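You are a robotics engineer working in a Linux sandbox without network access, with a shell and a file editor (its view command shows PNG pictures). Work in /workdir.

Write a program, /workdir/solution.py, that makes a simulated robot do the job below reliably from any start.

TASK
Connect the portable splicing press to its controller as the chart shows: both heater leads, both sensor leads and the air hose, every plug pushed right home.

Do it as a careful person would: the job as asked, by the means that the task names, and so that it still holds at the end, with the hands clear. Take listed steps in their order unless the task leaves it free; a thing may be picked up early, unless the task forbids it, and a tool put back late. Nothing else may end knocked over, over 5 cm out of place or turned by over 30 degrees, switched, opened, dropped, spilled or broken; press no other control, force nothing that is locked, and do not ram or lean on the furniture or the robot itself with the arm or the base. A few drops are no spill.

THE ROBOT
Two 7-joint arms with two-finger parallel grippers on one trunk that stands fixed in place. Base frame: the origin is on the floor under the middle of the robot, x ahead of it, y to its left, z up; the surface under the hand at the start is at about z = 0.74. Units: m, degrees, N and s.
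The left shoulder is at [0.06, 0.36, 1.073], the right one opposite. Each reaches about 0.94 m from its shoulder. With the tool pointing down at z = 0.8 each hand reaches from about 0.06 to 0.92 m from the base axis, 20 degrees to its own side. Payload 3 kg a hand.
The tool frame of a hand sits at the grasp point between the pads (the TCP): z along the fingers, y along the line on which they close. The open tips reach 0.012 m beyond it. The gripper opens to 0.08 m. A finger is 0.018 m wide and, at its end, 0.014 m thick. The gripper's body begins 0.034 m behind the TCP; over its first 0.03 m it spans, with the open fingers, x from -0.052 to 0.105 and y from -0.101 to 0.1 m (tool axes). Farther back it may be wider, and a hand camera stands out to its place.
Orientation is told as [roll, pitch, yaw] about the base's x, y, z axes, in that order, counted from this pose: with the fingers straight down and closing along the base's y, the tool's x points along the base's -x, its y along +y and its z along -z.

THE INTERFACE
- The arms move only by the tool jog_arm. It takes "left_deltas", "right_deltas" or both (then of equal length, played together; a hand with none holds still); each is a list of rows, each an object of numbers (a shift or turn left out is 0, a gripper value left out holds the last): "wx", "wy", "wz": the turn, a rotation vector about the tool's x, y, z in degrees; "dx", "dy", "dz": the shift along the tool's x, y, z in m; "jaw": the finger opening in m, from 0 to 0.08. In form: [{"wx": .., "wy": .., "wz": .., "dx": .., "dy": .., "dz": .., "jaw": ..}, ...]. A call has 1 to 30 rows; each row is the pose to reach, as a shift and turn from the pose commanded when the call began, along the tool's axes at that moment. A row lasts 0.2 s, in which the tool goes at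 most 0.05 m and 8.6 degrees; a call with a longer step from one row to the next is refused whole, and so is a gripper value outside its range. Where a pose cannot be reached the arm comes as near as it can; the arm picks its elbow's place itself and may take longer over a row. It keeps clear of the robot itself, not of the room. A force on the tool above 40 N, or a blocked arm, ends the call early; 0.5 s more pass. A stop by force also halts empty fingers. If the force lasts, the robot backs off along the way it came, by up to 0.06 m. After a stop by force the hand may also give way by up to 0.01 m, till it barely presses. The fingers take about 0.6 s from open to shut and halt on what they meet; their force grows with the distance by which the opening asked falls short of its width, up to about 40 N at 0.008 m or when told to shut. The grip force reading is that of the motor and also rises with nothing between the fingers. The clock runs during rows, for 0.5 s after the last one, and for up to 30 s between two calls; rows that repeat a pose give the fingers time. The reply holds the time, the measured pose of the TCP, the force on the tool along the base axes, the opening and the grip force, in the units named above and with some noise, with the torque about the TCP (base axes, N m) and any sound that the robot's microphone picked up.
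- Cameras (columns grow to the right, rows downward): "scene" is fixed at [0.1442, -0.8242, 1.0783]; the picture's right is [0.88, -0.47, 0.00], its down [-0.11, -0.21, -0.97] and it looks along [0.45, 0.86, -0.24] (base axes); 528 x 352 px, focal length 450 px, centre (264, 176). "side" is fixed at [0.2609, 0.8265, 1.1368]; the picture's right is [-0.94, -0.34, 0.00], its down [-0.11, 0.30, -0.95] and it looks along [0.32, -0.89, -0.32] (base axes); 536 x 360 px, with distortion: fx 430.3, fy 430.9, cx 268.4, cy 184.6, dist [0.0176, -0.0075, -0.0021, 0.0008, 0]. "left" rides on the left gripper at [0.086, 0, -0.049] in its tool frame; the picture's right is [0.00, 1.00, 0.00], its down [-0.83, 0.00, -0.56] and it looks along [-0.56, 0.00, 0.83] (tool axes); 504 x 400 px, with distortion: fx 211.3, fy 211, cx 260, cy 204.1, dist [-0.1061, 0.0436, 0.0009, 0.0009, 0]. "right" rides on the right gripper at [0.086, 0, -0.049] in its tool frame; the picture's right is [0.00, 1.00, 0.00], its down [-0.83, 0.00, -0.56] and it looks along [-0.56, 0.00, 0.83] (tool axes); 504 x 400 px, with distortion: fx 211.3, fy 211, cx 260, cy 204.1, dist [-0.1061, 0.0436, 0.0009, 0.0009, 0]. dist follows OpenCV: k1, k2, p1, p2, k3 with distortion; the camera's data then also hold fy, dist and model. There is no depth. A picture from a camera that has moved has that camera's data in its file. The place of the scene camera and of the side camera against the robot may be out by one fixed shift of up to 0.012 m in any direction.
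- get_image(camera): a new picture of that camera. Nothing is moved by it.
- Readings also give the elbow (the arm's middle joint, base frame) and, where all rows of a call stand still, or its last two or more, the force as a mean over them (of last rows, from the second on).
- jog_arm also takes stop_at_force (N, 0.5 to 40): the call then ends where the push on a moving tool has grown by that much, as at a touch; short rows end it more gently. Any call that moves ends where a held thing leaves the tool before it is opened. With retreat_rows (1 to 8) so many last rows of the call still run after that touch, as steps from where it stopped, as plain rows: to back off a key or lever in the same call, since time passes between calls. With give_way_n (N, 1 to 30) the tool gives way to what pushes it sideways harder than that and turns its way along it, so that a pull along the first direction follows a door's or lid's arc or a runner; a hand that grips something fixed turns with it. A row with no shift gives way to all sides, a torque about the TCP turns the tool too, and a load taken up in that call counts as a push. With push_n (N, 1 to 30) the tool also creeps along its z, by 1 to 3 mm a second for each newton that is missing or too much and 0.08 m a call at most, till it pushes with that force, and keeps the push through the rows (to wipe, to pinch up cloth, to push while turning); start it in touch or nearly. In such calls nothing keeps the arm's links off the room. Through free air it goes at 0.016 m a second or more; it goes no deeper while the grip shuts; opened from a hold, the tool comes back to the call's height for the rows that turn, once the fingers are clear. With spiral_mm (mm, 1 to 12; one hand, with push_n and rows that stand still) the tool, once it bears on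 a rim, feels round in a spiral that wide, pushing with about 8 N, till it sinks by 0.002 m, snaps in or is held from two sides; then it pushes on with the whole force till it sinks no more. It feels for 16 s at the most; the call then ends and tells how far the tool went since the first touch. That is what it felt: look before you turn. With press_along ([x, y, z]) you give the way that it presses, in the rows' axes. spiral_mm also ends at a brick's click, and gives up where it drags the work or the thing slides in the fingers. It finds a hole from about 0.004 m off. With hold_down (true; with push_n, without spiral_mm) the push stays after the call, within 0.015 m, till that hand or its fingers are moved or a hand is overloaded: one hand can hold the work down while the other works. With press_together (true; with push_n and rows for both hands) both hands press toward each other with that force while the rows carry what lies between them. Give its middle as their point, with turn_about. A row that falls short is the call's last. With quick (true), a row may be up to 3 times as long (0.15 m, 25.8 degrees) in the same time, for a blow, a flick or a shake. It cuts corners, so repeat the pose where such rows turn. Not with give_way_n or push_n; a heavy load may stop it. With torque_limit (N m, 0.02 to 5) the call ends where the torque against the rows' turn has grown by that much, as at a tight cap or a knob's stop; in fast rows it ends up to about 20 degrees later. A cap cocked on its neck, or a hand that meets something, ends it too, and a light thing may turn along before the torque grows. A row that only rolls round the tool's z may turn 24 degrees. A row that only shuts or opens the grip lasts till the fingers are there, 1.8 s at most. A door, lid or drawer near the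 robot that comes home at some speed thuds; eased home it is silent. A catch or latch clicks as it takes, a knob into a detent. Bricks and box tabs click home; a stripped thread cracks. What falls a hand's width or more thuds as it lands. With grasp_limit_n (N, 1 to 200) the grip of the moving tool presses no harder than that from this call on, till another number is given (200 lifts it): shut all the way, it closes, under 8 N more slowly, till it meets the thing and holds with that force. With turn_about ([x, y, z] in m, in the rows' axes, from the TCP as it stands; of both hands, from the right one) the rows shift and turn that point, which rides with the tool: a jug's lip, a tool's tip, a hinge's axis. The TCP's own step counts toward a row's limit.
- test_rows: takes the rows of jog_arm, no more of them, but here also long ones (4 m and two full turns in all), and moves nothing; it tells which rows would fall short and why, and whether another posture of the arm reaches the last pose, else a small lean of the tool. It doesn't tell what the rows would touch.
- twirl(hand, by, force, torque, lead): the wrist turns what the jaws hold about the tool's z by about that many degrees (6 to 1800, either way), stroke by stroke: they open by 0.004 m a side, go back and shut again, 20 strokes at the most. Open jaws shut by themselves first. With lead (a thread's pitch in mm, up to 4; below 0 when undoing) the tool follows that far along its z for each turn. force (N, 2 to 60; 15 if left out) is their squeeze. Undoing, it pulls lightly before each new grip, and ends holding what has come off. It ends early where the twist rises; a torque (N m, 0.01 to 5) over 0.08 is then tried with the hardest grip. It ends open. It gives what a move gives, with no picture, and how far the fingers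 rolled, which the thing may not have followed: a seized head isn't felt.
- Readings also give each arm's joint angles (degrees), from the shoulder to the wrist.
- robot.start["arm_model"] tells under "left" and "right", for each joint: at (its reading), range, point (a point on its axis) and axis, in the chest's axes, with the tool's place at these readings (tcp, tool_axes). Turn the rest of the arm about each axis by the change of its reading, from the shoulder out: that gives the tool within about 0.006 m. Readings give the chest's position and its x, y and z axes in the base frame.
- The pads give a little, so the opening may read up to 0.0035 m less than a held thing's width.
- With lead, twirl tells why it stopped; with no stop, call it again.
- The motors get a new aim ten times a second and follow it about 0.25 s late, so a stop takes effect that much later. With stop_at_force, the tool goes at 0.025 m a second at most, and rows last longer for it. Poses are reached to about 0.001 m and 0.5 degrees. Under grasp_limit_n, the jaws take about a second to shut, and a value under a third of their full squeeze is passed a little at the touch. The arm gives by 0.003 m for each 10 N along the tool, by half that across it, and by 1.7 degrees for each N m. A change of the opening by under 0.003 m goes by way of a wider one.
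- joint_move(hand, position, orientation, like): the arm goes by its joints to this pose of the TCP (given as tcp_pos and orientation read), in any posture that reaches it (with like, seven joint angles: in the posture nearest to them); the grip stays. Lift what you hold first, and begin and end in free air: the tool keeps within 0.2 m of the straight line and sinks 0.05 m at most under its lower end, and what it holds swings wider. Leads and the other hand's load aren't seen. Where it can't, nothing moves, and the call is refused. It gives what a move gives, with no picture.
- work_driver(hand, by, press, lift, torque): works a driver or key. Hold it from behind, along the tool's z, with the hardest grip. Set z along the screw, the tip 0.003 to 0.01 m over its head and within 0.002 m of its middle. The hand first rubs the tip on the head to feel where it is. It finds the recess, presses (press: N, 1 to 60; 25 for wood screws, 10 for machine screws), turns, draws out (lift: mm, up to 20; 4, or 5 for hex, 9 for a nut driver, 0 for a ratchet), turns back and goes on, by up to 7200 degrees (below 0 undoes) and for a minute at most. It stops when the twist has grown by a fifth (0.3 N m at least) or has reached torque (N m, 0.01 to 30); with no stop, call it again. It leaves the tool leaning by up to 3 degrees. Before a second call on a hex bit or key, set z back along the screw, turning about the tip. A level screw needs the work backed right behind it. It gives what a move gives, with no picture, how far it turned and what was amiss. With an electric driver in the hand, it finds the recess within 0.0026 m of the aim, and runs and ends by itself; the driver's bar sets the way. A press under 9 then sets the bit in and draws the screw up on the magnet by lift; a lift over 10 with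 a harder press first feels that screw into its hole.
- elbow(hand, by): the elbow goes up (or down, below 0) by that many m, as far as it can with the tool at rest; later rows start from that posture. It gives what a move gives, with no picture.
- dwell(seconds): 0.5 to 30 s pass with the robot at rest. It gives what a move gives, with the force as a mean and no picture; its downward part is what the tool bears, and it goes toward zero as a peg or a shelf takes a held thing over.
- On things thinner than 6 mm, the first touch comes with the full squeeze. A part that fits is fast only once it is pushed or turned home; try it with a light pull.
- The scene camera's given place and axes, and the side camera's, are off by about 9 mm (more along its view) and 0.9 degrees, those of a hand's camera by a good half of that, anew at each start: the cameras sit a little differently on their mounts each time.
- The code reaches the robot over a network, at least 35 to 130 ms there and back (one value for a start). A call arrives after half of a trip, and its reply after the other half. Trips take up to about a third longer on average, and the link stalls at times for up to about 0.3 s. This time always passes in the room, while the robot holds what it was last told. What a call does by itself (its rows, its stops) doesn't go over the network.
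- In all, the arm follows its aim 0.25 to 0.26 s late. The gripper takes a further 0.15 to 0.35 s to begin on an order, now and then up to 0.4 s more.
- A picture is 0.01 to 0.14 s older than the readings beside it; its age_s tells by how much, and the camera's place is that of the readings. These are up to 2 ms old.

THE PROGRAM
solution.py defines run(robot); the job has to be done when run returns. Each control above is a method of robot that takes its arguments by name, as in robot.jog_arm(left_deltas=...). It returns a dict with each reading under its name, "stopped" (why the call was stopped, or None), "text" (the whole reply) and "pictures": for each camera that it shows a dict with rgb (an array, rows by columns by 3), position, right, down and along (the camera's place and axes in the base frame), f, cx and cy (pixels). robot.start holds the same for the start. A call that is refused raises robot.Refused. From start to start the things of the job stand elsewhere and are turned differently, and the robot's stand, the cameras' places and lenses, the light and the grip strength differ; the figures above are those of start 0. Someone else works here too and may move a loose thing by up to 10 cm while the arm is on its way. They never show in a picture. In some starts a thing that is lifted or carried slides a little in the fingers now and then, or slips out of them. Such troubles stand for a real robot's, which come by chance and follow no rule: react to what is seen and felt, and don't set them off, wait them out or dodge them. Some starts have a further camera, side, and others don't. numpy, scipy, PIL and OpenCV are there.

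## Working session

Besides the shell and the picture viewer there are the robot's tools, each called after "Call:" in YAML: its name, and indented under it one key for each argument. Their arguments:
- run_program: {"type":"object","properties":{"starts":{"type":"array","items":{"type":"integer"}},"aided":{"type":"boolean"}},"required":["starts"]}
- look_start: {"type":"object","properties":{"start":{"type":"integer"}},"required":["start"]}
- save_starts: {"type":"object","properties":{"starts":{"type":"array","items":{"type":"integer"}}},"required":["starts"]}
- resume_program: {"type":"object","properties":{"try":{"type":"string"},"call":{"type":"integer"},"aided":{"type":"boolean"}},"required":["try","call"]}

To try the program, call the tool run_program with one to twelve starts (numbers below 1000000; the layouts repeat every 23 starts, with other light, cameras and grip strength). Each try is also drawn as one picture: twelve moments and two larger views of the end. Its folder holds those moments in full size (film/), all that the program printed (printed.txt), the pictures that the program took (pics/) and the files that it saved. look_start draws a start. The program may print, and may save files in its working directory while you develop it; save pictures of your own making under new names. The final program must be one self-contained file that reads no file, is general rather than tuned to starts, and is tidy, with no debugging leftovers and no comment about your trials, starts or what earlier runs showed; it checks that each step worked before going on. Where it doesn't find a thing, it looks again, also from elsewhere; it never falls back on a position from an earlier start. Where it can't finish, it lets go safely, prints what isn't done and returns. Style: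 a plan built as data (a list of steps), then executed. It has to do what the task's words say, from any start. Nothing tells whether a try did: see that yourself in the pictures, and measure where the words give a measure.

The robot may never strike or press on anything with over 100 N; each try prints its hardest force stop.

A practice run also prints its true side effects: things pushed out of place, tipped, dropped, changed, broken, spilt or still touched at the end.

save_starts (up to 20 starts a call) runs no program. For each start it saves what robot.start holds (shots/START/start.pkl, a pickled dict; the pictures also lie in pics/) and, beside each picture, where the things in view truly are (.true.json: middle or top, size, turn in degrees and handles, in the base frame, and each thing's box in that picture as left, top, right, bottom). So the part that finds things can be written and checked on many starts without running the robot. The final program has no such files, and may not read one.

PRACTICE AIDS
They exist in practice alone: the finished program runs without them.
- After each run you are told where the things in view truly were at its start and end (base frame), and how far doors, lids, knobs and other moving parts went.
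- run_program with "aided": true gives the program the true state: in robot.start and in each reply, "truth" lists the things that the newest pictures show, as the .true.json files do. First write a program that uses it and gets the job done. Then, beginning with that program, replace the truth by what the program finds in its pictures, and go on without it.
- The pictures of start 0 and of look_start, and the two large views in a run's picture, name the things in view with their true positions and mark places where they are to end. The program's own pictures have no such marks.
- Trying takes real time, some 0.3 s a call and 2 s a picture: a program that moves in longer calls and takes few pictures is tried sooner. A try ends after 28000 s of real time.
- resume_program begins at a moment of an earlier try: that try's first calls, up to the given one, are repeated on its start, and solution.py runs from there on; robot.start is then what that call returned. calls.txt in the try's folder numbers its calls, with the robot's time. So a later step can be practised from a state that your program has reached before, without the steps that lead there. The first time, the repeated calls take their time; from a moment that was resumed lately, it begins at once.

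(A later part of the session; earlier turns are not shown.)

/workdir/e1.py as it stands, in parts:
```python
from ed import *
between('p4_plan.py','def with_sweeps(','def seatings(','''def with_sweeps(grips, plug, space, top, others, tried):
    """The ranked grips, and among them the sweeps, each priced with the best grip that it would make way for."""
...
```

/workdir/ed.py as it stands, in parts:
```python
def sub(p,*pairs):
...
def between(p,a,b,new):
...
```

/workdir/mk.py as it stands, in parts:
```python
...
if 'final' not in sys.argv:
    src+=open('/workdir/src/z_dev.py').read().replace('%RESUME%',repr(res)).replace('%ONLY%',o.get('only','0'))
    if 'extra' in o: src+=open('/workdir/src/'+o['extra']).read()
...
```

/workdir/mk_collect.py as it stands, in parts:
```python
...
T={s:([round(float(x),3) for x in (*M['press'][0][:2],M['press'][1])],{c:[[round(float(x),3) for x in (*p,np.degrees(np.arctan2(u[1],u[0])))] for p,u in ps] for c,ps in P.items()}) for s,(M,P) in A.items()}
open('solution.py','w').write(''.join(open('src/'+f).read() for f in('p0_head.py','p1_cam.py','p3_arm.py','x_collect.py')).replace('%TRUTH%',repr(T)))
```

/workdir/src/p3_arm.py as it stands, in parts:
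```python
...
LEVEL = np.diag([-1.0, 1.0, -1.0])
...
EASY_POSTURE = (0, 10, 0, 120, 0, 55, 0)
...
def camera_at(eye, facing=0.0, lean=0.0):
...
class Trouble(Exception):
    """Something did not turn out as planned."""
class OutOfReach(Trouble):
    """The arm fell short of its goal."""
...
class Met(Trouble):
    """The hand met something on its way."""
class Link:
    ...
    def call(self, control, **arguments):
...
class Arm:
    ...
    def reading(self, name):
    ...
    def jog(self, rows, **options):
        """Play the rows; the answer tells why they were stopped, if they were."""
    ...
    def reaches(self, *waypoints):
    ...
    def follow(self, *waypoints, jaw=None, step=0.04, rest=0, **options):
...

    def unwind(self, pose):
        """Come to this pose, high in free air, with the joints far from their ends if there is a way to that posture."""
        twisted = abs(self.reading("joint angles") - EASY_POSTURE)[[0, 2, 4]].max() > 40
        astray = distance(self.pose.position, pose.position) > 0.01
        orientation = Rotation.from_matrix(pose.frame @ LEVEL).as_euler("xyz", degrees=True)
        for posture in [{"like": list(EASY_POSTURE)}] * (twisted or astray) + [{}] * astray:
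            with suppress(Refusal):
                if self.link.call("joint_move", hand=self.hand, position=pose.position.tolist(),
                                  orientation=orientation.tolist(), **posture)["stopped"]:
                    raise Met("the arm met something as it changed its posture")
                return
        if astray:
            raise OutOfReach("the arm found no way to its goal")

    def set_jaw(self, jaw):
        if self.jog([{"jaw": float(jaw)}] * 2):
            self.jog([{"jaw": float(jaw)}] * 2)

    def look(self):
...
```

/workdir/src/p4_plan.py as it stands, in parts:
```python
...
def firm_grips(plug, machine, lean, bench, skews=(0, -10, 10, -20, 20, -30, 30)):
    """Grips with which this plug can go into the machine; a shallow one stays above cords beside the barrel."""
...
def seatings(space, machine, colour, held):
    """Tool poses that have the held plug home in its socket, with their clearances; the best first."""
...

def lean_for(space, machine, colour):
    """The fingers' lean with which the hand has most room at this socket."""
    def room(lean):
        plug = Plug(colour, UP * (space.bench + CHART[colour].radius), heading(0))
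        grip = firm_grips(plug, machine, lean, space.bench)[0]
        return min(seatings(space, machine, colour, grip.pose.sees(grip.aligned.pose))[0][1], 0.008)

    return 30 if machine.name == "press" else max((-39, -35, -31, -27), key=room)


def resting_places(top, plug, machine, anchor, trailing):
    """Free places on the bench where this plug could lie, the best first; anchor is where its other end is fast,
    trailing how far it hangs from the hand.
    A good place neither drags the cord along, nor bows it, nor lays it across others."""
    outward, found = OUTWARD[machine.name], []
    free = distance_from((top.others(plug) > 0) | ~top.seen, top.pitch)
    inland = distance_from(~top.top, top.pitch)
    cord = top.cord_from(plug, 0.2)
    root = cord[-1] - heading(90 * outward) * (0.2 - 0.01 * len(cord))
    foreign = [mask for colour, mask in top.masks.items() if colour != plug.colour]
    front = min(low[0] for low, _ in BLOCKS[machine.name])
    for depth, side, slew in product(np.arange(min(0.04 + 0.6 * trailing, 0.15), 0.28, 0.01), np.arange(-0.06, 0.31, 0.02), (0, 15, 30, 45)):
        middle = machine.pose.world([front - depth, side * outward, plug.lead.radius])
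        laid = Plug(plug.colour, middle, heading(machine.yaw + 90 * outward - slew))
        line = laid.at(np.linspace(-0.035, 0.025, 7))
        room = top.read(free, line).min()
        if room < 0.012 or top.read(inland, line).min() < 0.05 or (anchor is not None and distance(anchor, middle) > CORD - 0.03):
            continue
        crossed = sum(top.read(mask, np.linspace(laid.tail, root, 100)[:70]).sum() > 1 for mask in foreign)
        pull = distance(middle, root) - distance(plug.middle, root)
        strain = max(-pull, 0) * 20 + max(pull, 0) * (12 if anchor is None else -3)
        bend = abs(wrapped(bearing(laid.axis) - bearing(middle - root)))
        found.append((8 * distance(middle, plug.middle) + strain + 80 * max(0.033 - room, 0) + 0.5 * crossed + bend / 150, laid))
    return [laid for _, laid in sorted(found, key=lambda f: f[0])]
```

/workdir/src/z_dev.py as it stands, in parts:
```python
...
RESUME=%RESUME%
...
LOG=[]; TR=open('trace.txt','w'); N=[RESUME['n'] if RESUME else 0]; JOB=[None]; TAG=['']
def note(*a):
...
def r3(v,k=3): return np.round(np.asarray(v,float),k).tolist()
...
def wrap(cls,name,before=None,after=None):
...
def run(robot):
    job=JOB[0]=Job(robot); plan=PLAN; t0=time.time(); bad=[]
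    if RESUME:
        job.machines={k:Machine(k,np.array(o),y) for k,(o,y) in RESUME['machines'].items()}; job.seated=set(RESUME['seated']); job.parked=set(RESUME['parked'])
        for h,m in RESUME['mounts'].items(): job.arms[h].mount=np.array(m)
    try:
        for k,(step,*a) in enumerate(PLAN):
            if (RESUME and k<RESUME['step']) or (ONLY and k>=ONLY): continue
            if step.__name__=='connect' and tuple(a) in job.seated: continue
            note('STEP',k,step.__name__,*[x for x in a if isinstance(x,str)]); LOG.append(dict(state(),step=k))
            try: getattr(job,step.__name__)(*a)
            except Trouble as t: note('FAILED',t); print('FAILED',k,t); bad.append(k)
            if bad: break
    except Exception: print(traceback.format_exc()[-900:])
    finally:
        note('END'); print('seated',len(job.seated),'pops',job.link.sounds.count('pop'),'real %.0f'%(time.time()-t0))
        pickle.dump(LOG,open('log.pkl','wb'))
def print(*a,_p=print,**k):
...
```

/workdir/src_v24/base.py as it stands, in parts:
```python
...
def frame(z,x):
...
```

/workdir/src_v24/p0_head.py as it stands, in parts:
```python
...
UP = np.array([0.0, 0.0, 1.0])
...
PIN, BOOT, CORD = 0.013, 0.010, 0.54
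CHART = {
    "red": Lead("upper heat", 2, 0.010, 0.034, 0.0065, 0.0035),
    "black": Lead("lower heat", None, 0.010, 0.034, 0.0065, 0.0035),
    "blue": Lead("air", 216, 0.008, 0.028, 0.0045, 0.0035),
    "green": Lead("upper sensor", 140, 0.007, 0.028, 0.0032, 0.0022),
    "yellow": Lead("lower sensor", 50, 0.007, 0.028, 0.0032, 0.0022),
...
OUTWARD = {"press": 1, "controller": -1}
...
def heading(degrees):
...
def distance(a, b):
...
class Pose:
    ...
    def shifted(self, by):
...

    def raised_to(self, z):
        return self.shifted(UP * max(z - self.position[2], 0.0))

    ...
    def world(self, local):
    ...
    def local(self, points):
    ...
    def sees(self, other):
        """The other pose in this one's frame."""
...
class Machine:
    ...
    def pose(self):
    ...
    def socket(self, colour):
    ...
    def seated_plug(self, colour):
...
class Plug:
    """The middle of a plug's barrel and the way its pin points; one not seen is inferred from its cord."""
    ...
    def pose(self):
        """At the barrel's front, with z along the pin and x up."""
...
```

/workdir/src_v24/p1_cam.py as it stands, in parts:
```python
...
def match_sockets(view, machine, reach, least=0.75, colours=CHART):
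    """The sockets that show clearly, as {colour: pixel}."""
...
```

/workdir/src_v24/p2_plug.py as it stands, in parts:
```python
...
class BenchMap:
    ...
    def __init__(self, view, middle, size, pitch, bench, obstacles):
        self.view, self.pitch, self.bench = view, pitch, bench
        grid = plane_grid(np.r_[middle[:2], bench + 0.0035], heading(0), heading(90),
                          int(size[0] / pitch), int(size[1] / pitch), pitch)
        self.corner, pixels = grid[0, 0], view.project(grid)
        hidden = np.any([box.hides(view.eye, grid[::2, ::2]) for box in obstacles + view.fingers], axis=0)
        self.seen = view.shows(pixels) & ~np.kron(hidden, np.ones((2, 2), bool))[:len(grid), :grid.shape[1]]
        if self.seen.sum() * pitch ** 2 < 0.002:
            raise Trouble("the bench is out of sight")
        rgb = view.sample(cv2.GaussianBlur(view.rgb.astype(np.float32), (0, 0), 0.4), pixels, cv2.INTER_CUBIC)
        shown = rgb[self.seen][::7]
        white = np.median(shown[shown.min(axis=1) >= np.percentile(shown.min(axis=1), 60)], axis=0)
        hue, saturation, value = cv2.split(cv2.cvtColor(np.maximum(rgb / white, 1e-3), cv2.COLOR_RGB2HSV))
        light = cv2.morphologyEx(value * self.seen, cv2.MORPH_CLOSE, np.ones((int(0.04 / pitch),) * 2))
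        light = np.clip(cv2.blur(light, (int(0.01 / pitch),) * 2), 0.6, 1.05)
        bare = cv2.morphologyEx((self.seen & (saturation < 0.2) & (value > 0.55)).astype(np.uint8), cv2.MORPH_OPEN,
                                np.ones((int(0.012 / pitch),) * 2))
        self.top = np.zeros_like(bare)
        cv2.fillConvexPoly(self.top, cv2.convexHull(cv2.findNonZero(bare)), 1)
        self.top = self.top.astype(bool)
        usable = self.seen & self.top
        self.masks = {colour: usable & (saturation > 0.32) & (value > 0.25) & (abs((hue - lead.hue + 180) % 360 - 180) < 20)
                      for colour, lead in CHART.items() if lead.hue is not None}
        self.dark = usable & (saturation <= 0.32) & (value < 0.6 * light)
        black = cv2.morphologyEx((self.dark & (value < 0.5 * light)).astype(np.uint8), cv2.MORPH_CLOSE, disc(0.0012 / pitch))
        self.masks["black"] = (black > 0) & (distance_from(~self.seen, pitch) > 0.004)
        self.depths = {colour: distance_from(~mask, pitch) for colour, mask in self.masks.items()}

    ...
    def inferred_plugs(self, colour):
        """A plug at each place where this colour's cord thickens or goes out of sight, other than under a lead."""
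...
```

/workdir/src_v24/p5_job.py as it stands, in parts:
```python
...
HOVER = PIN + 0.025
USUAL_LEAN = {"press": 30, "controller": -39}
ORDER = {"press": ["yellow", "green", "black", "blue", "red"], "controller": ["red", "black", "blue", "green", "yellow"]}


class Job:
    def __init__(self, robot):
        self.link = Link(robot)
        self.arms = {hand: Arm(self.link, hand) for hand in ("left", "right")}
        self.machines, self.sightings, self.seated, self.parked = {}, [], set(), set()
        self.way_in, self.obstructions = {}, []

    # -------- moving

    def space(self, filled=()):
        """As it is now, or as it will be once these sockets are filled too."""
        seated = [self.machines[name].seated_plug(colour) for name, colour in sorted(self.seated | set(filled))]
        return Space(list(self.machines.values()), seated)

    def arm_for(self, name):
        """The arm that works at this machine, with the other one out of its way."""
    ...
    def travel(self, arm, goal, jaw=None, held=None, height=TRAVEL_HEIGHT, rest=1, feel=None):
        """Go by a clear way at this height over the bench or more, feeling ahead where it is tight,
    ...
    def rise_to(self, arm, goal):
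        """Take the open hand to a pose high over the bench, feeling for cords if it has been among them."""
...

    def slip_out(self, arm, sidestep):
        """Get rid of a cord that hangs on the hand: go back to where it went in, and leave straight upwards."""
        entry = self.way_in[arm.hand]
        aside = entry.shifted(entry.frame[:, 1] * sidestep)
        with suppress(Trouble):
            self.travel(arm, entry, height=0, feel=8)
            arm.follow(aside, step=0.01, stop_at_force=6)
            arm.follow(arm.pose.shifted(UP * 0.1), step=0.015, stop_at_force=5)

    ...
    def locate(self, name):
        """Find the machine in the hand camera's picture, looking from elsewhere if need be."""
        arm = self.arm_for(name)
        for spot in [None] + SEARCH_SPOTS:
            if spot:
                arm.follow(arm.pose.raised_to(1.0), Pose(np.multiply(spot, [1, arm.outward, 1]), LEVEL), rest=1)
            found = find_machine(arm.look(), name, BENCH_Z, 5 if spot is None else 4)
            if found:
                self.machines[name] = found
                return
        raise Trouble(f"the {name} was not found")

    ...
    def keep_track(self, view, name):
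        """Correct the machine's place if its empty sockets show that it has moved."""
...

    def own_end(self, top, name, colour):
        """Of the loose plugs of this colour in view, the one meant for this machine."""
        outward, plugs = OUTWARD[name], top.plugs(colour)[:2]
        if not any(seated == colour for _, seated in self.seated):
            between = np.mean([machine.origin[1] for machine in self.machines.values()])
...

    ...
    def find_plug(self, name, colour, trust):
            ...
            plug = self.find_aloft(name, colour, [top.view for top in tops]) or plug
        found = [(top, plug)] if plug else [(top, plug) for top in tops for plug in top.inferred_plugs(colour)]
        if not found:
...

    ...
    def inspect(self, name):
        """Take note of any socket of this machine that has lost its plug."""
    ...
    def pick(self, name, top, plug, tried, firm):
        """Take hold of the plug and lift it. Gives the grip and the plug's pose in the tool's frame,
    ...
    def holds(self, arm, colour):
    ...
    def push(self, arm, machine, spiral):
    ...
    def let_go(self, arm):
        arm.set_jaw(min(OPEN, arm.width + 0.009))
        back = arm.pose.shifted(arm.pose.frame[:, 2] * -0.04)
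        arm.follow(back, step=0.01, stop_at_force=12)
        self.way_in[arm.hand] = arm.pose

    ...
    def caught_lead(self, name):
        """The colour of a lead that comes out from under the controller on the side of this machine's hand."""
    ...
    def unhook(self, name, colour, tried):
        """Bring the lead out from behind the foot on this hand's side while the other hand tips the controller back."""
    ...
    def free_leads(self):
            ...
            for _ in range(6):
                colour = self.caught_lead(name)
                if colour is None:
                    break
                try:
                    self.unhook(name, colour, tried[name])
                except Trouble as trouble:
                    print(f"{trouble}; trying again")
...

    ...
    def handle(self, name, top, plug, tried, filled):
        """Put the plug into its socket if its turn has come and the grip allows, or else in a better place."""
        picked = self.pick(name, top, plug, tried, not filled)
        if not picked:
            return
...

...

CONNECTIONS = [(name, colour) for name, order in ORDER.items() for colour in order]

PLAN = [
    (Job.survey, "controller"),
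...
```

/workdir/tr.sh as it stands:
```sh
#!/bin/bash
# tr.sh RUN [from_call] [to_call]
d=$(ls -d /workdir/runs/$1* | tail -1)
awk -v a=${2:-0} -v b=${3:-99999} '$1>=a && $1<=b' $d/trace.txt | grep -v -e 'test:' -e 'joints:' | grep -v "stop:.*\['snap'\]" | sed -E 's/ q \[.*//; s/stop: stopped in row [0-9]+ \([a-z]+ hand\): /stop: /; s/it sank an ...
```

```bash
cd /workdir && python - <<'E'
from ed import *
between('p4_plan.py','def lean_for(','def resting_places','''def usual_hold(machine, colour, lean):
    """The plug's pose in the tool's frame when it is gripped squarely with this lean."""
    grip = firm_grips(Plug(colour, UP * CHART[colour].radius, heading(0)), machine, lean, 0.0)[0]
    return grip.pose.sees(grip.aligned.pose)


def lean_for(space, machine, colour):
    """The fingers' lean with which the hand has most room at this socket."""
    def room(lean):
        return min(seatings(space, machine, colour, usual_hold(machine, colour, lean))[0][1], 0.008)

    return 30 if machine.name == "press" else max((-39, -35, -31, -27), key=room)


''')
sub('p2_plug.py','''        self.top = np.zeros_like(bare)
''','''        if not bare.any():
            raise Trouble("the bench is out of sight")
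        self.top = np.zeros_like(bare)
''')
sub('p5_job.py',
'''USUAL_LEAN = {"press": 30, "controller": -39}
''','''USUAL_LEAN = {"press": 30, "controller": -39}
REGRIP_LEAN = {"press": 45, "controller": -39}
''',
'''        self.way_in, self.obstructions = {}, []
''','''        self.way_in, self.obstructions, self.inspected = {}, [], set()
''',
'''        arm = self.arm_for(name)
        self.rise_to(arm, camera_at(self.machines[name].pose.world([-0.24, 0, 0.29])))
        self.seated -= {(name, colour) for colour in match_sockets(arm.look(), self.machines[name], 0.025, 0.85)}
''','''        if name not in self.inspected:
            view = self.face(name).look()
            self.seated -= {(name, colour) for colour in match_sockets(view, self.machines[name], 0.025, 0.85)}
            self.inspected.add(name)
''',
'''    def slip_out(self''','''    def face(self, name):
        """The arm that works at this machine, brought high in front of it."""
        arm = self.arm_for(name)
        self.rise_to(arm, camera_at(self.machines[name].pose.world([-0.24, 0, 0.29])))
        return arm

    def slip_out(self''',
'''                colour = self.caught_lead(name)
                if colour is None:
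                    break
                try:
                    self.unhook(name, colour, tried[name])
''','''                try:
                    colour = self.caught_lead(name)
                    if colour is None:
                        break
                    self.unhook(name, colour, tried[name])
''',
'''        picked = self.pick(name, top, plug, tried, not filled)
''','''        self.inspected.clear()
        picked = self.pick(name, top, plug, tried, not filled)
''')
between('p5_job.py','''

CONNECTIONS = ''',None,'''
    def all_fast(self):
        """Whether as many plugs have snapped in, and not popped again, as there are in the sockets."""
        return self.link.sounds.count("snap") - self.link.sounds.count("pop") >= len(self.seated)

    def press_home(self, name, colour):
        """While a plug may be sitting loose in its socket, push this one once more."""
        if self.all_fast() or (name, colour) not in self.seated:
            return
        self.inspected.clear()
        arm, machine = self.face(name), self.machines[name]
        homes = seatings(self.space(but=(name, colour)), machine, colour, usual_hold(machine, colour, REGRIP_LEAN[name]))
        home = next((home for home, gap in homes if gap > 0.002 and arm.reaches(home.drawn_back(0.04), home)), None)
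        if home is None:
            raise Trouble(f"there is no room at the {name}'s {colour} plug")
        self.way_in[arm.hand] = home.drawn_back(0.04)
        self.travel(arm, home.drawn_back(0.04), jaw=2 * CHART[colour].radius + 0.012, height=0.07, feel=8)
        arm.follow(home, step=0.006, rest=1, stop_at_force=6)
        arm.set_jaw(0)
        if self.holds(arm, colour):
            self.push(arm, machine, 1)
        self.let_go(arm)


# ---------------------------------------------------------------- the plan

CONNECTIONS = [(name, colour) for name, order in ORDER.items() for colour in order]

# A step that finds its work done moves nothing, so the later rounds only mend what has come undone.
ROUND = [
    *[(Job.connect, name, colour) for name, colour in CONNECTIONS],
    (Job.inspect, "controller"),
    (Job.inspect, "press"),
    *[(Job.press_home, name, colour) for name in ("controller", "press") for colour in ORDER[name]],
]
PLAN = [
    (Job.survey, "controller"),
    (Job.survey, "press"),
    (Job.calibrate,),
    (Job.free_leads,),
    *ROUND * 3,
    (Job.park, "left"),
    (Job.park, "right"),
]
GROUNDWORK = (Job.survey, Job.calibrate)


def run(robot):
    job = Job(robot)
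    for step, *arguments in PLAN:
        try:
            step(job, *arguments)
        except Trouble as trouble:
            print(f"{step.__name__}: {trouble}")
            if step in GROUNDWORK:
                break
    for name, colour in CONNECTIONS:
        if (name, colour) not in job.seated:
            print(f"Not done: the {colour} plug is not in the {name}'s {CHART[colour].socket} socket.")
    if not job.all_fast():
        print("Not done: a plug came loose and may not be right home.")
''')
sub('p5_job.py','''    def space(self, filled=()):
        """As it is now, or as it will be once these sockets are filled too."""
        seated = [self.machines[name].seated_plug(colour) for name, colour in sorted(self.seated | set(filled))]
''','''    def space(self, filled=(), but=None):
        """As it is now, or as it will be once these sockets are filled too; the plug in the socket but is left out."""
        seated = [self.machines[name].seated_plug(colour) for name, colour in sorted((self.seated | set(filled)) - {but})]
''','''        back = arm.pose.shifted(arm.pose.frame[:, 2] * -0.04)
        arm.follow(back, step=0.01, stop_at_force=12)
''','''        arm.follow(arm.pose.drawn_back(0.04), step=0.01, stop_at_force=12)
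''')
sub('p0_head.py','''    def raised_to(self, z):''','''    def drawn_back(self, by):
        return self.shifted(-by * self.frame[:, 2])

    def raised_to(self, z):''')
sub('z_dev.py',"job.parked=set(RESUME['parked'])","job.parked=set(RESUME['parked']); job.link.sounds+=['snap']*len(job.seated)",
"""            note('STEP',k""","""            if step.__name__=='press_home' and job.all_fast() or step.__name__=='inspect' and a[0] in job.inspected: continue
            note('STEP',k""",
"""            if bad: break""","""            if bad and step.__name__!='press_home': break""",
"'pops',job.link.sounds.count('pop'),","'pops',job.link.sounds.count('pop'),'fast',job.all_fast(),")
E
cat > src/e10.py <<'E'

def loosen(job,name,colour,far):
    arm,machine=job.face(name),job.machines[name]
    homes=seatings(job.space(but=(name,colour)),machine,colour,usual_hold(machine,colour,REGRIP_LEAN[name]))
    home=next(home for home,gap in homes if gap>0.002 and arm.reaches(home.drawn_back(0.04),home))
    job.way_in[arm.hand]=home.drawn_back(0.04)
    job.travel(arm,home.drawn_back(0.04),jaw=2*CHART[colour].radius+0.012,height=0.07,feel=8)
    arm.follow(home,step=0.006,rest=1,stop_at_force=6); arm.set_jaw(0); note('  w',arm.width)
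    n=job.link.sounds.count('pop'); p=arm.pose
    for k in range(2,14):
        arm.follow(p.shifted(-machine.inward*k*0.001),rest=1); note('  pull',k,r3(arm.reading('ft_force'),1))
        if job.link.sounds.count('pop')>n: break
    job.let_go(arm)
def show(job,name):
    job.face(name).look()
    note('  truth',[(t['name'][:3],r3(job.machines[name].pose.local(t['centre'])*1e3,0)) for t in LOG[-1]['truth'] if 'plug' in t['name'] and distance(t['centre'],job.machines[name].middle)<0.14])
Job.loosen,Job.show=loosen,show
PLAN[14:14]=[(Job.loosen,'controller','black',0),(Job.show,'controller'),(Job.loosen,'press','black',0),(Job.show,'press')]
PLAN[-2:-2]=[(Job.show,'controller'),(Job.show,'press')]
wrap(Job,'press_home',None,lambda s,r,n,c:note('  pressed',n,c,s.all_fast()))
Job.push=lambda self,arm,machine,spiral,f=None: (note('  push w %.1f'%(arm.width*1e3)),arm.jog([{}]*3,push_n=20,spiral_mm=spiral,press_along=(arm.pose.frame.T@machine.inward).tolist()),self.link.sounds[-1]=='snap')[-1]
E
python mk.py resume=024_start78:14 extra=e10.py; grep -n "STEP 14" runs/024_start78/trace.txt
```

```text
resume at call 381
103: 381  793.6 STEP 14 inspect controller
```

Call:
resume_program:
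  try: "024_start78"
  call: 381
  aided: true

```text
start 78: the program ran to its end; ended at 1025 s after 87 calls; force stops 0; side effects: none; picture: runs/025_start78/film.png
truly, at the start (base frame, m): red heater lead middle [0.671, 0.007, 0.744]; red heater plug middle [0.651, 0.303, 0.75], turned 4.0 degrees; red heater plug middle [0.692, -0.289, 0.75], turned -176.0 degrees; black heater lead middle [0.588, 0.019, 0.744]; black heater plug middle [0.56, 0.315, 0.75], turned 6.0 degrees; black heater plug middle [0.615, -0.276, 0.75], turned -175.0 degrees; blue air hose middle [0.742, -0.001, 0.744]; blue air plug middle [0.725, 0.292, 0.748], turned -177.0 degrees; blue air plug middle [0.759, -0.294, 0.748], turned -177.0 degrees; green sensor lead middle [0.558, -0.148, 0.743]; green sensor plug middle [0.541, 0.144, 0.747], turned 9.0 degrees; green sensor plug middle [0.556, -0.441, 0.747], turned 179.0 degrees; yellow sensor lead middle [0.649, -0.077, 0.743]; yellow sensor plug middle [0.62, 0.215, 0.747], turned 6.0 degrees; yellow sensor plug middle [0.676, -0.369, 0.747], turned -175.0 degrees; portable splicing press middle [0.819, 0.102, 0.824], turned -91.0 degrees
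truly, at the end (base frame, m): red heater lead middle [0.728, 0.031, 0.812]; red heater plug middle [0.745, 0.208, 0.839], turned -85.0 degrees; red heater plug middle [0.865, -0.124, 0.818], turned -180.0 degrees; black heater lead middle [0.761, -0.017, 0.836]; black heater plug middle [0.744, 0.158, 0.785], turned -86.0 degrees; black heater plug middle [0.861, -0.176, 0.826], turned -164.0 degrees; blue air hose middle [0.766, -0.053, 0.835]; blue air plug middle [0.746, 0.103, 0.879], turned -80.0 degrees; blue air plug middle [0.851, -0.227, 0.815], turned 69.0 degrees; green sensor lead middle [0.748, -0.107, 0.799]; green sensor plug middle [0.745, 0.048, 0.84], turned -88.0 degrees; green sensor plug middle [0.844, -0.279, 0.815], turned 134.0 degrees; yellow sensor lead middle [0.742, -0.158, 0.789]; yellow sensor plug middle [0.744, -0.001, 0.785], turned -101.0 degrees; yellow sensor plug middle [0.836, -0.33, 0.815], turned 151.0 degrees; press controller middle [0.873, -0.231, 0.806], turned -98.0 degrees
FAILED 20 there is no room at the controller's red plug
e 1813, in run
    try: getattr(job,step.__name__)(*a)
         ~~~~~~~~~~~~~~~~~~~~~~~~~~^^^^
  File "solution.py", line 1761, in g
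    try: r=f(self,*a,**k)
           ~^^^^^^^^^^^^^
  File "solution.py", line 1681, in press_home
    arm, machine = self.face(name), self.machines[name]
                   ~~~~~~~~~^^^^^^
  File "solution.py", line 1244, in face
    self.rise_to(arm, camera_at(self.machines[name].pose.world([-0.24, 0, 0.29])))
    ~~~~~~~~~~~~^^^^^^^^^^^^^^^^^^^^^^^^^^^^^^^^^^^^^^^^^^^^^^^^^^^^^^^^^^^^^^^^^^
  File "solution.py", line 1239, in rise_to
    return arm.unwind(goal)
           ~~~~~~~~~~^^^^^^
  File "solution.py", line 837, in unwind
    for posture in [{"like": list(EASY_POSTURE)}] * (twisted or astray) + [{}] * astray:
                   ~~~~~~~~~~~~~~~~~~~~~~~~~~~~~~~^~~~~~~~~~~~~~~~~~~~~
TypeError: can't multiply sequence by non-int of type 'numpy.bool'

seated 10 pops 1 fast False real 600
```

```bash
cd /workdir && cut -c1-260 runs/025_start78/trace.txt | head -70; grep -n "connect controller red" -A8 runs/024_start78/trace.txt | cut -c1-200
```

```text
 381  793.6 STEP 14 loosen controller black
 387  809.6   w 0.0188
 388  810.6   pull 2 [1.8, -2.4, -1.5]
 389  811.5   pull 3 [-1.0, -2.1, -7.0]
 390  812.5   pull 4 [-0.6, -2.0, -12.1]
 391  813.6    stop: None ['pop'] [0.8496, -0.1743, 0.8349] [3.0, 7.1, 1.1]
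 391  813.6   pull 5 [3.0, 7.1, 1.1]
 393  817.6 STEP 15 show controller
 395  822.0    stop: stopped in row 1 (right hand): the force on the tool changed by as much as was asked; the commanded pose now l [] [0.7903, -0.1743, 0.9146] [0.5, -3.0, -3.4]
 395  822.0   TROUBLE travel the hand met something on its way
 395  822.0   SLIPOUT 0
 399  830.3    stop: stopped in row 5 (right hand): the force on the tool changed by as much as was asked; the commanded pose now l [] [0.8189, -0.169, 0.9156] [-0.9, -2.4, -2.7]
 400  832.0    stop: stopped in row 1 (right hand): the force on the tool changed by as much as was asked; the commanded pose now l [] [0.8076, -0.1734, 0.9238] [0.5, -3.7, -4.6]
 400  832.0   TROUBLE travel the hand met something on its way
 400  832.0   SLIPOUT 0.03
 403  837.9    stop: stopped in row 3 (right hand): the force on the tool changed by as much as was asked; the commanded pose now l [] [0.8193, -0.1557, 0.8585] [0.8, -1.1, 0.0]
 404  840.9    stop: stopped in row 5 (right hand): the force on the tool changed by as much as was asked; the commanded pose now l [] [0.8202, -0.1581, 0.9073] [-0.1, -3.8, -2.5]
 405  842.5    stop: stopped in row 1 (right hand): the force on the tool changed by as much as was asked; the commanded pose now l [] [0.8204, -0.1616, 0.9178] [0.6, -4.2, -4.2]
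 405  842.5   TROUBLE travel the hand met something on its way
 405  842.5   SLIPOUT -0.03
 411  858.4   truth [('red', [-2.0, 104.0, 78.0]), ('bla', [5.0, 56.0, 88.0]), ('blu', [-1.0, 1.0, 76.0]), ('gre', [-1.0, -52.0, 75.0]), ('yel', [-1.0, -104.0, 75.0])]
 411  858.4 STEP 16 loosen press black
 419  878.5    stop: stopped in row 3 (left hand): the force on the tool changed by as much as was asked; the commanded pose now li [] [0.704, 0.1395, 0.8132] [-5.4, -0.2, 2.5]
 420  879.8   w 0.0
 421  880.8   pull 2 [-3.1, -0.6, 1.6]
 422  881.8   pull 3 [-1.5, -1.2, 2.7]
 423  882.7   pull 4 [-1.1, 0.6, 2.8]
 424  883.7   pull 5 [-1.4, -1.0, 0.5]
 425  884.6   pull 6 [-0.6, -0.6, 1.5]
 426  885.6   pull 7 [-1.4, -0.7, 0.7]
 427  886.6   pull 8 [-0.5, -1.1, 1.4]
 428  887.5   pull 9 [-1.3, 0.0, 1.0]
 429  888.5   pull 10 [-0.6, -0.4, -0.1]
 430  889.5   pull 11 [-1.2, 0.6, 0.9]
 431  890.4   pull 12 [-0.5, -0.2, 0.5]
 432  891.4   pull 13 [0.0, -0.2, 0.1]
 434  894.7 STEP 17 show press
 436  903.2   truth [('red', [-16.0, 105.0, 99.0]), ('bla', [-16.0, 55.0, 45.0]), ('blu', [-13.0, 0.0, 139.0]), ('gre', [-13.0, -55.0, 100.0]), ('yel', [-13.0, -104.0, 45.0])]
 436  903.2 STEP 18 inspect controller
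 439  909.4   seated 10
 439  909.4 STEP 19 inspect press
 442  915.8   seated 10
 442  915.8 STEP 20 press_home controller red
 444  922.0   TROUBLE press_home there is no room at the controller's red plug
 444  922.0 FAILED there is no room at the controller's red plug
 444  922.0 STEP 21 press_home controller black
 450  935.7   push w 18.0
 453  956.6   pressed controller black False
 453  956.6 STEP 22 press_home controller blue
 455  961.7    stop: stopped in row 1 (right hand): the force on the tool changed by as much as was asked; the commanded pose now l [] [0.8177, -0.1732, 0.922] [-0.3, -2.5, -3.5]
 455  961.7   TROUBLE travel the hand met something on its way
 455  961.7   SLIPOUT 0
 464  994.0   push w 15.7
 467 1014.7   pressed controller blue False
 467 1014.7 STEP 23 press_home controller green
 468 1025.3 END
51: 190  374.0 STEP 9 connect controller red
52- 192  399.4    joints: left [-44.0, -42.0, 18.0, 156.0, 13.0, 64.0, -37.0] -> [-26.0, -39.0, 1.0, 157.0, 1.0, 62.0, -26.0] 1.3s
53- 201  408.9   grip red [0.687, -0.268] -74 firm r10.0 t5 face 96 skew -10 lean -27 jaw 38 cost 0.6 [(90, 0)]
54- 206  419.9   picked firm=True w 18.5 [12.7, 0.4, 18.4]
55- 207  419.9    lifted up/lat/fwd [-0.0, -0.0, -2.0] tilt 90
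56- 210  436.1   lined spare 13
57- 213  438.6    mouth up/lat/fwd [1.0, -1.0, -2.0] tilt 1
58- 214  444.2    stop: stopped in row 3 (right hand): it sank and bears again, or is held from two sides; the commanded pose is now t ['snap'] [0.8562, -0.1296, 0.8202] [-0.8, -0.6, 0.8]
59- 214  444.2   insert True off(mm) lat/up/in [0.6, -1.8, 0.9] w 18.5 q [-12.0, 76.0, 37.0, 78.0, -23.0, -20.0, -25.0]
```

```bash
cd /workdir && python - <<'E'
from ed import *
between('p3_arm.py','    def unwind(self, pose):','    def set_jaw','''    def unwind(self, pose):
        """Come to this pose, high in free air, with the joints far from their ends if there is a way to that posture."""
        astray = distance(self.pose.position, pose.position) > 0.01
        if not astray and abs(self.reading("joint angles") - EASY_POSTURE)[[0, 2, 4]].max() < 40:
            return
        orientation = Rotation.from_matrix(pose.frame @ LEVEL).as_euler("xyz", degrees=True)
        for posture in [{"like": list(EASY_POSTURE)}, {}][:1 + astray]:
            with suppress(Refusal):
                if self.link.call("joint_move", hand=self.hand, position=pose.position.tolist(),
                                  orientation=orientation.tolist(), **posture)["stopped"]:
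                    raise Met("the arm met something as it changed its posture")
                return
        if astray:
            raise OutOfReach("the arm found no way to its goal")

''')
sub('p5_job.py','''REGRIP_LEAN = {"press": 45, "controller": -39}
''','''REGRIP_LEANS = {"press": (45, 60), "controller": (-39, -33, -27)}
REGRIP_SETBACK = {"press": 0.002, "controller": 0.007}
''',
'''        self.way_in, self.obstructions, self.inspected = {}, [], set()
''','''        self.way_in, self.obstructions, self.inspected, self.pops = {}, [], set(), 0
''',
'''            view = self.face(name).look()
''','''            view = self.face(name).look()
            self.keep_track(view, name)
''')
between('p5_job.py','    def press_home(self','PLAN = [','''    def press_home(self, name, colour):
        """Grip a plug that is in its socket, and push it once more."""
        self.inspected.clear()
        arm, machine, space = self.face(name), self.machines[name], self.space(but=(name, colour))
        poses = (home.shifted(-machine.inward * REGRIP_SETBACK[name]) for lean in REGRIP_LEANS[name]
                 for home, gap in seatings(space, machine, colour, usual_hold(machine, colour, lean))[:5] if gap > 0.002)
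        pose = next((pose for pose in poses if arm.reaches(pose.drawn_back(0.04), pose)), None)
        if pose is None:
            raise Trouble(f"there is no room at the {name}'s {colour} plug")
        self.way_in[arm.hand] = pose.drawn_back(0.04)
        self.travel(arm, pose.drawn_back(0.04), jaw=2 * CHART[colour].radius + 0.014, height=0.07, feel=8)
        arm.follow(pose, step=0.006, rest=1, stop_at_force=6)
        for _ in range(2):
            arm.set_jaw(0)
            if arm.width < CHART[colour].radius or self.push(arm, machine, 1):
                break
            arm.set_jaw(arm.width + 0.005)
        self.let_go(arm)

    def secure(self):
        """If a plug was heard to pop, see whether it has left its socket, or else push plugs home until it snaps in again."""
        if self.pops == self.link.sounds.count("pop"):
            return
        self.pops = self.link.sounds.count("pop")
        for name in ORDER:
            self.inspect(name)
        for name, colour in reversed(CONNECTIONS):
            if (name, colour) in self.seated and not self.all_fast():
                with suppress(Trouble):
                    self.press_home(name, colour)


# ---------------------------------------------------------------- the plan

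CONNECTIONS = [(name, colour) for name, order in ORDER.items() for colour in order]

# A step that finds its work done moves nothing, so the later rounds only mend what has come undone.
ROUND = [
    *[step for name, colour in CONNECTIONS for step in ((Job.connect, name, colour), (Job.secure,))],
    (Job.inspect, "controller"),
    (Job.inspect, "press"),
]
''')
sub('z_dev.py',"if step.__name__=='press_home' and job.all_fast() or","if step.__name__=='secure' and job.pops==job.link.sounds.count('pop') or",
"if bad and step.__name__!='press_home': break","if bad: break")
E
cat > src/e10.py <<'E'

def loosen(job,name,colour):
    arm,machine=job.face(name),job.machines[name]
    homes=seatings(job.space(but=(name,colour)),machine,colour,usual_hold(machine,colour,-39))
    home=next(home for home,gap in homes if gap>0.002 and arm.reaches(home.drawn_back(0.04),home))
    job.way_in[arm.hand]=home.drawn_back(0.04)
    job.travel(arm,home.drawn_back(0.04),jaw=2*CHART[colour].radius+0.012,height=0.07,feel=8)
    arm.follow(home,step=0.006,rest=1,stop_at_force=6); arm.set_jaw(0); note('  w',arm.width)
    n=job.link.sounds.count('pop'); p=arm.pose
    for k in range(2,14):
        arm.follow(p.shifted(-machine.inward*k*0.001),rest=1)
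        if job.link.sounds.count('pop')>n: break
    job.let_go(arm); job.inspected.clear()
def show(job,name):
    job.face(name).look()
    note('  truth',[(t['name'][:3],r3(job.machines[name].pose.local(t['centre'])*1e3,0)) for t in LOG[-1]['truth'] if 'plug' in t['name'] and distance(t['centre'],job.machines[name].middle)<0.14])
Job.loosen,Job.show=loosen,show
PLAN=PLAN[:14]+[(Job.loosen,'controller','black'),(Job.show,'controller'),(Job.secure,),(Job.show,'controller')]+PLAN[4:]
wrap(Job,'press_home',None,lambda s,r,n,c:note('  pressed',n,c,s.all_fast()))
Job.push=lambda self,arm,machine,spiral: (note('  push w %.1f'%(arm.width*1e3)),arm.jog([{}]*3,push_n=20,spiral_mm=spiral,press_along=(arm.pose.frame.T@machine.inward).tolist()),self.link.sounds[-1]=='snap')[-1]
E
python mk.py resume=024_start78:14 extra=e10.py
```

```text
resume at call 381
```

Call:
resume_program:
  try: "024_start78"
  call: 381
  aided: true

```text
start 78: the program ran to its end; ended at 1323 s after 691 calls; force stops 0; side effects: none; picture: runs/026_start78/film.png
truly, at the start (base frame, m): red heater lead middle [0.671, 0.007, 0.744]; red heater plug middle [0.651, 0.303, 0.75], turned 4.0 degrees; red heater plug middle [0.692, -0.289, 0.75], turned -176.0 degrees; black heater lead middle [0.588, 0.019, 0.744]; black heater plug middle [0.56, 0.315, 0.75], turned 6.0 degrees; black heater plug middle [0.615, -0.276, 0.75], turned -175.0 degrees; blue air hose middle [0.742, -0.001, 0.744]; blue air plug middle [0.725, 0.292, 0.748], turned -177.0 degrees; blue air plug middle [0.759, -0.294, 0.748], turned -177.0 degrees; green sensor lead middle [0.558, -0.148, 0.743]; green sensor plug middle [0.541, 0.144, 0.747], turned 9.0 degrees; green sensor plug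 middle [0.556, -0.441, 0.747], turned 179.0 degrees; yellow sensor lead middle [0.649, -0.077, 0.743]; yellow sensor plug middle [0.62, 0.215, 0.747], turned 6.0 degrees; yellow sensor plug middle [0.676, -0.369, 0.747], turned -175.0 degrees; portable splicing press middle [0.819, 0.102, 0.824], turned -91.0 degrees
truly, at the end (base frame, m): red heater lead middle [0.728, 0.031, 0.813]; red heater plug middle [0.745, 0.208, 0.839], turned -85.0 degrees; red heater plug middle [0.865, -0.124, 0.818], turned -180.0 degrees; black heater lead middle [0.774, -0.025, 0.8]; black heater plug middle [0.744, 0.158, 0.785], turned -88.0 degrees; black heater plug middle [0.888, -0.26, 0.812], turned 170.0 degrees; blue air hose middle [0.762, -0.049, 0.837]; blue air plug middle [0.746, 0.103, 0.879], turned -80.0 degrees; blue air plug middle [0.851, -0.226, 0.816], turned 73.0 degrees; green sensor lead middle [0.744, -0.11, 0.799]; green sensor plug middle [0.745, 0.048, 0.84], turned -89.0 degrees; green sensor plug middle [0.844, -0.279, 0.815], turned 134.0 degrees; yellow sensor lead middle [0.739, -0.154, 0.795]; yellow sensor plug middle [0.744, -0.001, 0.786], turned -109.0 degrees; yellow sensor plug middle [0.836, -0.33, 0.815], turned 151.0 degrees; press controller middle [0.873, -0.231, 0.806], turned -98.0 degrees
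FAILED 30 the black plug would not go into the controller
seated 9 pops 1 fast True real 874
```

```bash
cd /workdir && ./tr.sh 026_start78 | cut -c1-170 | head -60
```

```text
381 STEP 14 loosen controller black
387 w 0.0187
391 stop: None ['pop'] [0.85,-0.1743,0.8363] [-1.5,-2.7,0.4]
393 STEP 15 show controller
395 stop: touch [] [0.7883,-0.1742,0.9176] [1.1,-2.9,-3.5]
395 TROUBLE travel the hand met something on its way
395 SLIPOUT 0
399 stop: touch [] [0.8191,-0.1702,0.9177] [0.2,-2.4,-3.8]
400 stop: touch [] [0.8077,-0.1746,0.9249] [0.4,-2.9,-5.0]
400 TROUBLE travel the hand met something on its way
400 SLIPOUT 0.03
403 stop: touch [] [0.819,-0.1557,0.8584] [-1.0,-1.3,-0.3]
404 stop: touch [] [0.8199,-0.1578,0.9077] [0.4,-3.5,-2.7]
405 stop: touch [] [0.8197,-0.1623,0.9186] [0.3,-3.8,-3.8]
405 TROUBLE travel the hand met something on its way
405 SLIPOUT -0.03
411 truth [('red',[-2.0,104.0,78.0]),('bla',[40.0,-27.0,72.0]),('blu',[-1.0,1.0,76.0]),('gre',[-1.0,-52.0,75.0]),('yel',[-1.0,-104.0,75.0])]
411 STEP 16 secure
414 seated 10
417 seated 9
417 STEP 17 show controller
419 truth [('red',[-2.0,104.0,78.0]),('bla',[40.0,-27.0,72.0]),('blu',[-1.0,1.0,76.0]),('gre',[-1.0,-52.0,75.0]),('yel',[-1.0,-104.0,75.0])]
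419 STEP 30 connect controller black
435 ALOFT None
463 TROUBLE close_look the black plug is not where it was
480 ALOFT None
508 TROUBLE close_look the black plug is not where it was
547 TROUBLE close_look the black plug is not where it was
564 ALOFT None
592 TROUBLE close_look the black plug is not where it was
609 ALOFT None
653 TROUBLE choose_grip there is no room to grip the black plug
692 TROUBLE close_look the black plug is not where it was
709 ALOFT None
737 TROUBLE close_look the black plug is not where it was
754 ALOFT None
767 grip black [0.704,-0.706] 0 r10.0 t2 face 0 skew -0 lean 0 jaw 31 cost 2.0 []
773 TROUBLE pick the fingers missed the black plug
813 TROUBLE close_look the black plug is not where it was
830 ALOFT None
858 TROUBLE close_look the black plug is not where it was
875 ALOFT None
903 TROUBLE close_look the black plug is not where it was
942 TROUBLE close_look the black plug is not where it was
959 ALOFT None
987 TROUBLE close_look the black plug is not where it was
1004 ALOFT None
1032 TROUBLE close_look the black plug is not where it was
1071 TROUBLE close_look the black plug is not where it was
1072 FAILED the black plug would not go into the controller
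1072 END
```

View /workdir/runs/026_start78/film.png

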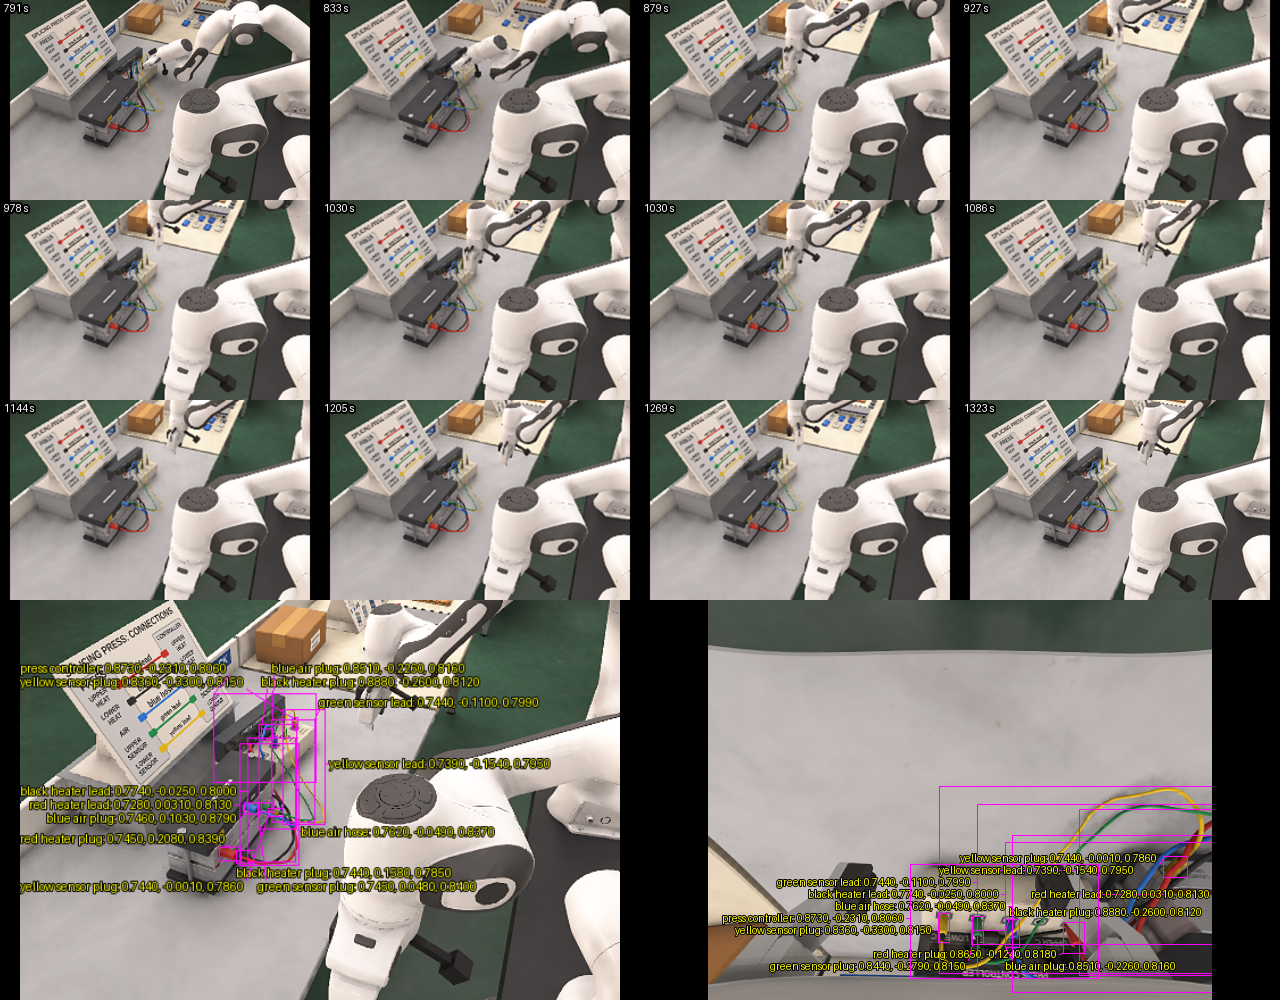

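```bash
cd /workdir && python - <<'E'
from ed import *
sub('p5_job.py','''    def own_end(self, top, name, colour):
        """Of the loose plugs of this colour in view, the one meant for this machine."""
        outward, plugs = OUTWARD[name], top.plugs(colour)[:2]
''','''    def tethered(self, plug):
        """Whether the plug is no farther from its lead's other end, if that is seated, than the cord allows."""
        return all(distance(other.tail, plug.middle) < CORD + 0.08 for other in self.space().seated if other.colour == plug.colour)

    def own_end(self, top, name, colour):
        """Of the loose plugs of this colour in view, the one meant for this machine."""
        outward, plugs = OUTWARD[name], list(filter(self.tethered, top.plugs(colour)))[:2]
''','''[(top, plug) for top in tops for plug in top.inferred_plugs(colour)]''','''[(top, plug) for top in tops for plug in filter(self.tethered, top.inferred_plugs(colour))]''')
sub('e10.py',"    job.let_go(arm); job.inspected.clear()","    arm.follow(p.shifted(-machine.inward*0.003),step=0.002,rest=1,stop_at_force=2); job.let_go(arm); job.inspected.clear()","(Job.loosen,'controller','black')","(Job.loosen,'controller','green')")
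E
python mk.py resume=024_start78:14 extra=e10.py
```

```text
resume at call 381
```

Call:
resume_program:
  try: "024_start78"
  call: 381
  aided: true

```text
start 78: the program ran to its end; ended at 1411 s after 156 calls; force stops 0; side effects: none; picture: runs/027_start78/film.png
truly, at the start (base frame, m): red heater lead middle [0.671, 0.007, 0.744]; red heater plug middle [0.651, 0.303, 0.75], turned 4.0 degrees; red heater plug middle [0.692, -0.289, 0.75], turned -176.0 degrees; black heater lead middle [0.588, 0.019, 0.744]; black heater plug middle [0.56, 0.315, 0.75], turned 6.0 degrees; black heater plug middle [0.615, -0.276, 0.75], turned -175.0 degrees; blue air hose middle [0.742, -0.001, 0.744]; blue air plug middle [0.725, 0.292, 0.748], turned -177.0 degrees; blue air plug middle [0.759, -0.294, 0.748], turned -177.0 degrees; green sensor lead middle [0.558, -0.148, 0.743]; green sensor plug middle [0.541, 0.144, 0.747], turned 9.0 degrees; green sensor plug middle [0.556, -0.441, 0.747], turned 179.0 degrees; yellow sensor lead middle [0.649, -0.077, 0.743]; yellow sensor plug middle [0.62, 0.215, 0.747], turned 6.0 degrees; yellow sensor plug middle [0.676, -0.369, 0.747], turned -175.0 degrees; portable splicing press middle [0.819, 0.102, 0.824], turned -91.0 degrees
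truly, at the end (base frame, m): red heater lead middle [0.729, 0.031, 0.812]; red heater plug middle [0.745, 0.208, 0.839], turned -83.0 degrees; red heater plug middle [0.865, -0.124, 0.818], turned -179.0 degrees; black heater lead middle [0.761, -0.018, 0.833]; black heater plug middle [0.745, 0.158, 0.785], turned -85.0 degrees; black heater plug middle [0.858, -0.176, 0.818], turned 159.0 degrees; blue air hose middle [0.765, -0.051, 0.837]; blue air plug middle [0.746, 0.103, 0.879], turned -81.0 degrees; blue air plug middle [0.851, -0.227, 0.816], turned 72.0 degrees; green sensor lead middle [0.703, -0.097, 0.783]; green sensor plug middle [0.745, 0.048, 0.84], turned -87.0 degrees; green sensor plug middle [0.828, -0.264, 0.813], turned 156.0 degrees; yellow sensor lead middle [0.739, -0.157, 0.79]; yellow sensor plug middle [0.744, -0.001, 0.785], turned -86.0 degrees; yellow sensor plug middle [0.836, -0.33, 0.815], turned 153.0 degrees
seated 10 pops 1 fast False real 908
```

```bash
cd /workdir && ./tr.sh 027_start78 | cut -c1-190 | head -50
```

```text
381 STEP 14 loosen controller green
386 w 0.0125
395 stop: None ['pop'] [0.8355,-0.2776,0.8332] [-0.2,-1.3,0.1]
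396 stop: touch [] [0.8355,-0.2776,0.8332] [1.2,-0.9,-1.3]
398 STEP 15 show controller
400 truth [('red',[-2.0,104.0,78.0]),('bla',[-1.0,53.0,78.0]),('blu',[-1.0,0.0,75.0]),('gre',[-3.0,-35.0,77.0]),('yel',[-1.0,-104.0,75.0])]
400 STEP 16 secure
403 seated 10
406 seated 10
411 push w 12.5
414 push w 12.3
418 pressed controller yellow False
423 stop: touch [] [0.8319,-0.2744,0.8363] [-1.2,0.6,1.1]
426 pressed controller green False
430 stop: touch [] [0.8361,-0.2243,0.8351] [-3.2,0.1,1.8]
433 pressed controller blue False
439 push w 19.6
442 push w 19.7
446 pressed controller black False
448 stop: touch [] [0.8182,-0.178,0.9156] [1.1,-2.9,-3.3]
448 TROUBLE travel the hand met something on its way
448 SLIPOUT 0
452 stop: touch [] [0.8178,-0.1764,0.9177] [0.0,-2.6,-3.6]
453 stop: touch [] [0.8182,-0.1783,0.9248] [0.5,-3.2,-5.4]
453 TROUBLE travel the hand met something on its way
453 SLIPOUT 0.03
456 stop: touch [] [0.8216,-0.1569,0.8498] [0.0,-0.3,0.0]
457 stop: touch [] [0.8222,-0.1585,0.919] [-1.4,-1.5,-3.5]
458 stop: touch [] [0.806,-0.1619,0.9317] [0.7,-2.9,-3.6]
458 TROUBLE travel the hand met something on its way
458 SLIPOUT -0.03
463 TROUBLE press_home there is no room at the controller's red plug
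469 push w 18.0
472 push w 18.3
476 pressed press red False
481 push w 14.1
484 push w 14.1
488 pressed press blue False
495 stop: touch [] [0.7016,0.1405,0.814] [-4.0,-0.9,1.7]
498 pressed press black False
504 push w 12.6
507 push w 12.5
511 pressed press green False
518 push w 12.1
521 push w 12.3
525 pressed press yellow False
525 STEP 17 show controller
530 truth [('red',[-2.0,104.0,78.0]),('bla',[-1.0,52.0,78.0]),('blu',[-1.0,0.0,76.0]),('gre',[-19.0,-39.0,73.0]),('yel',[-1.0,-104.0,75.0])]
530 STEP 38 inspect controller
532 seated 10
```

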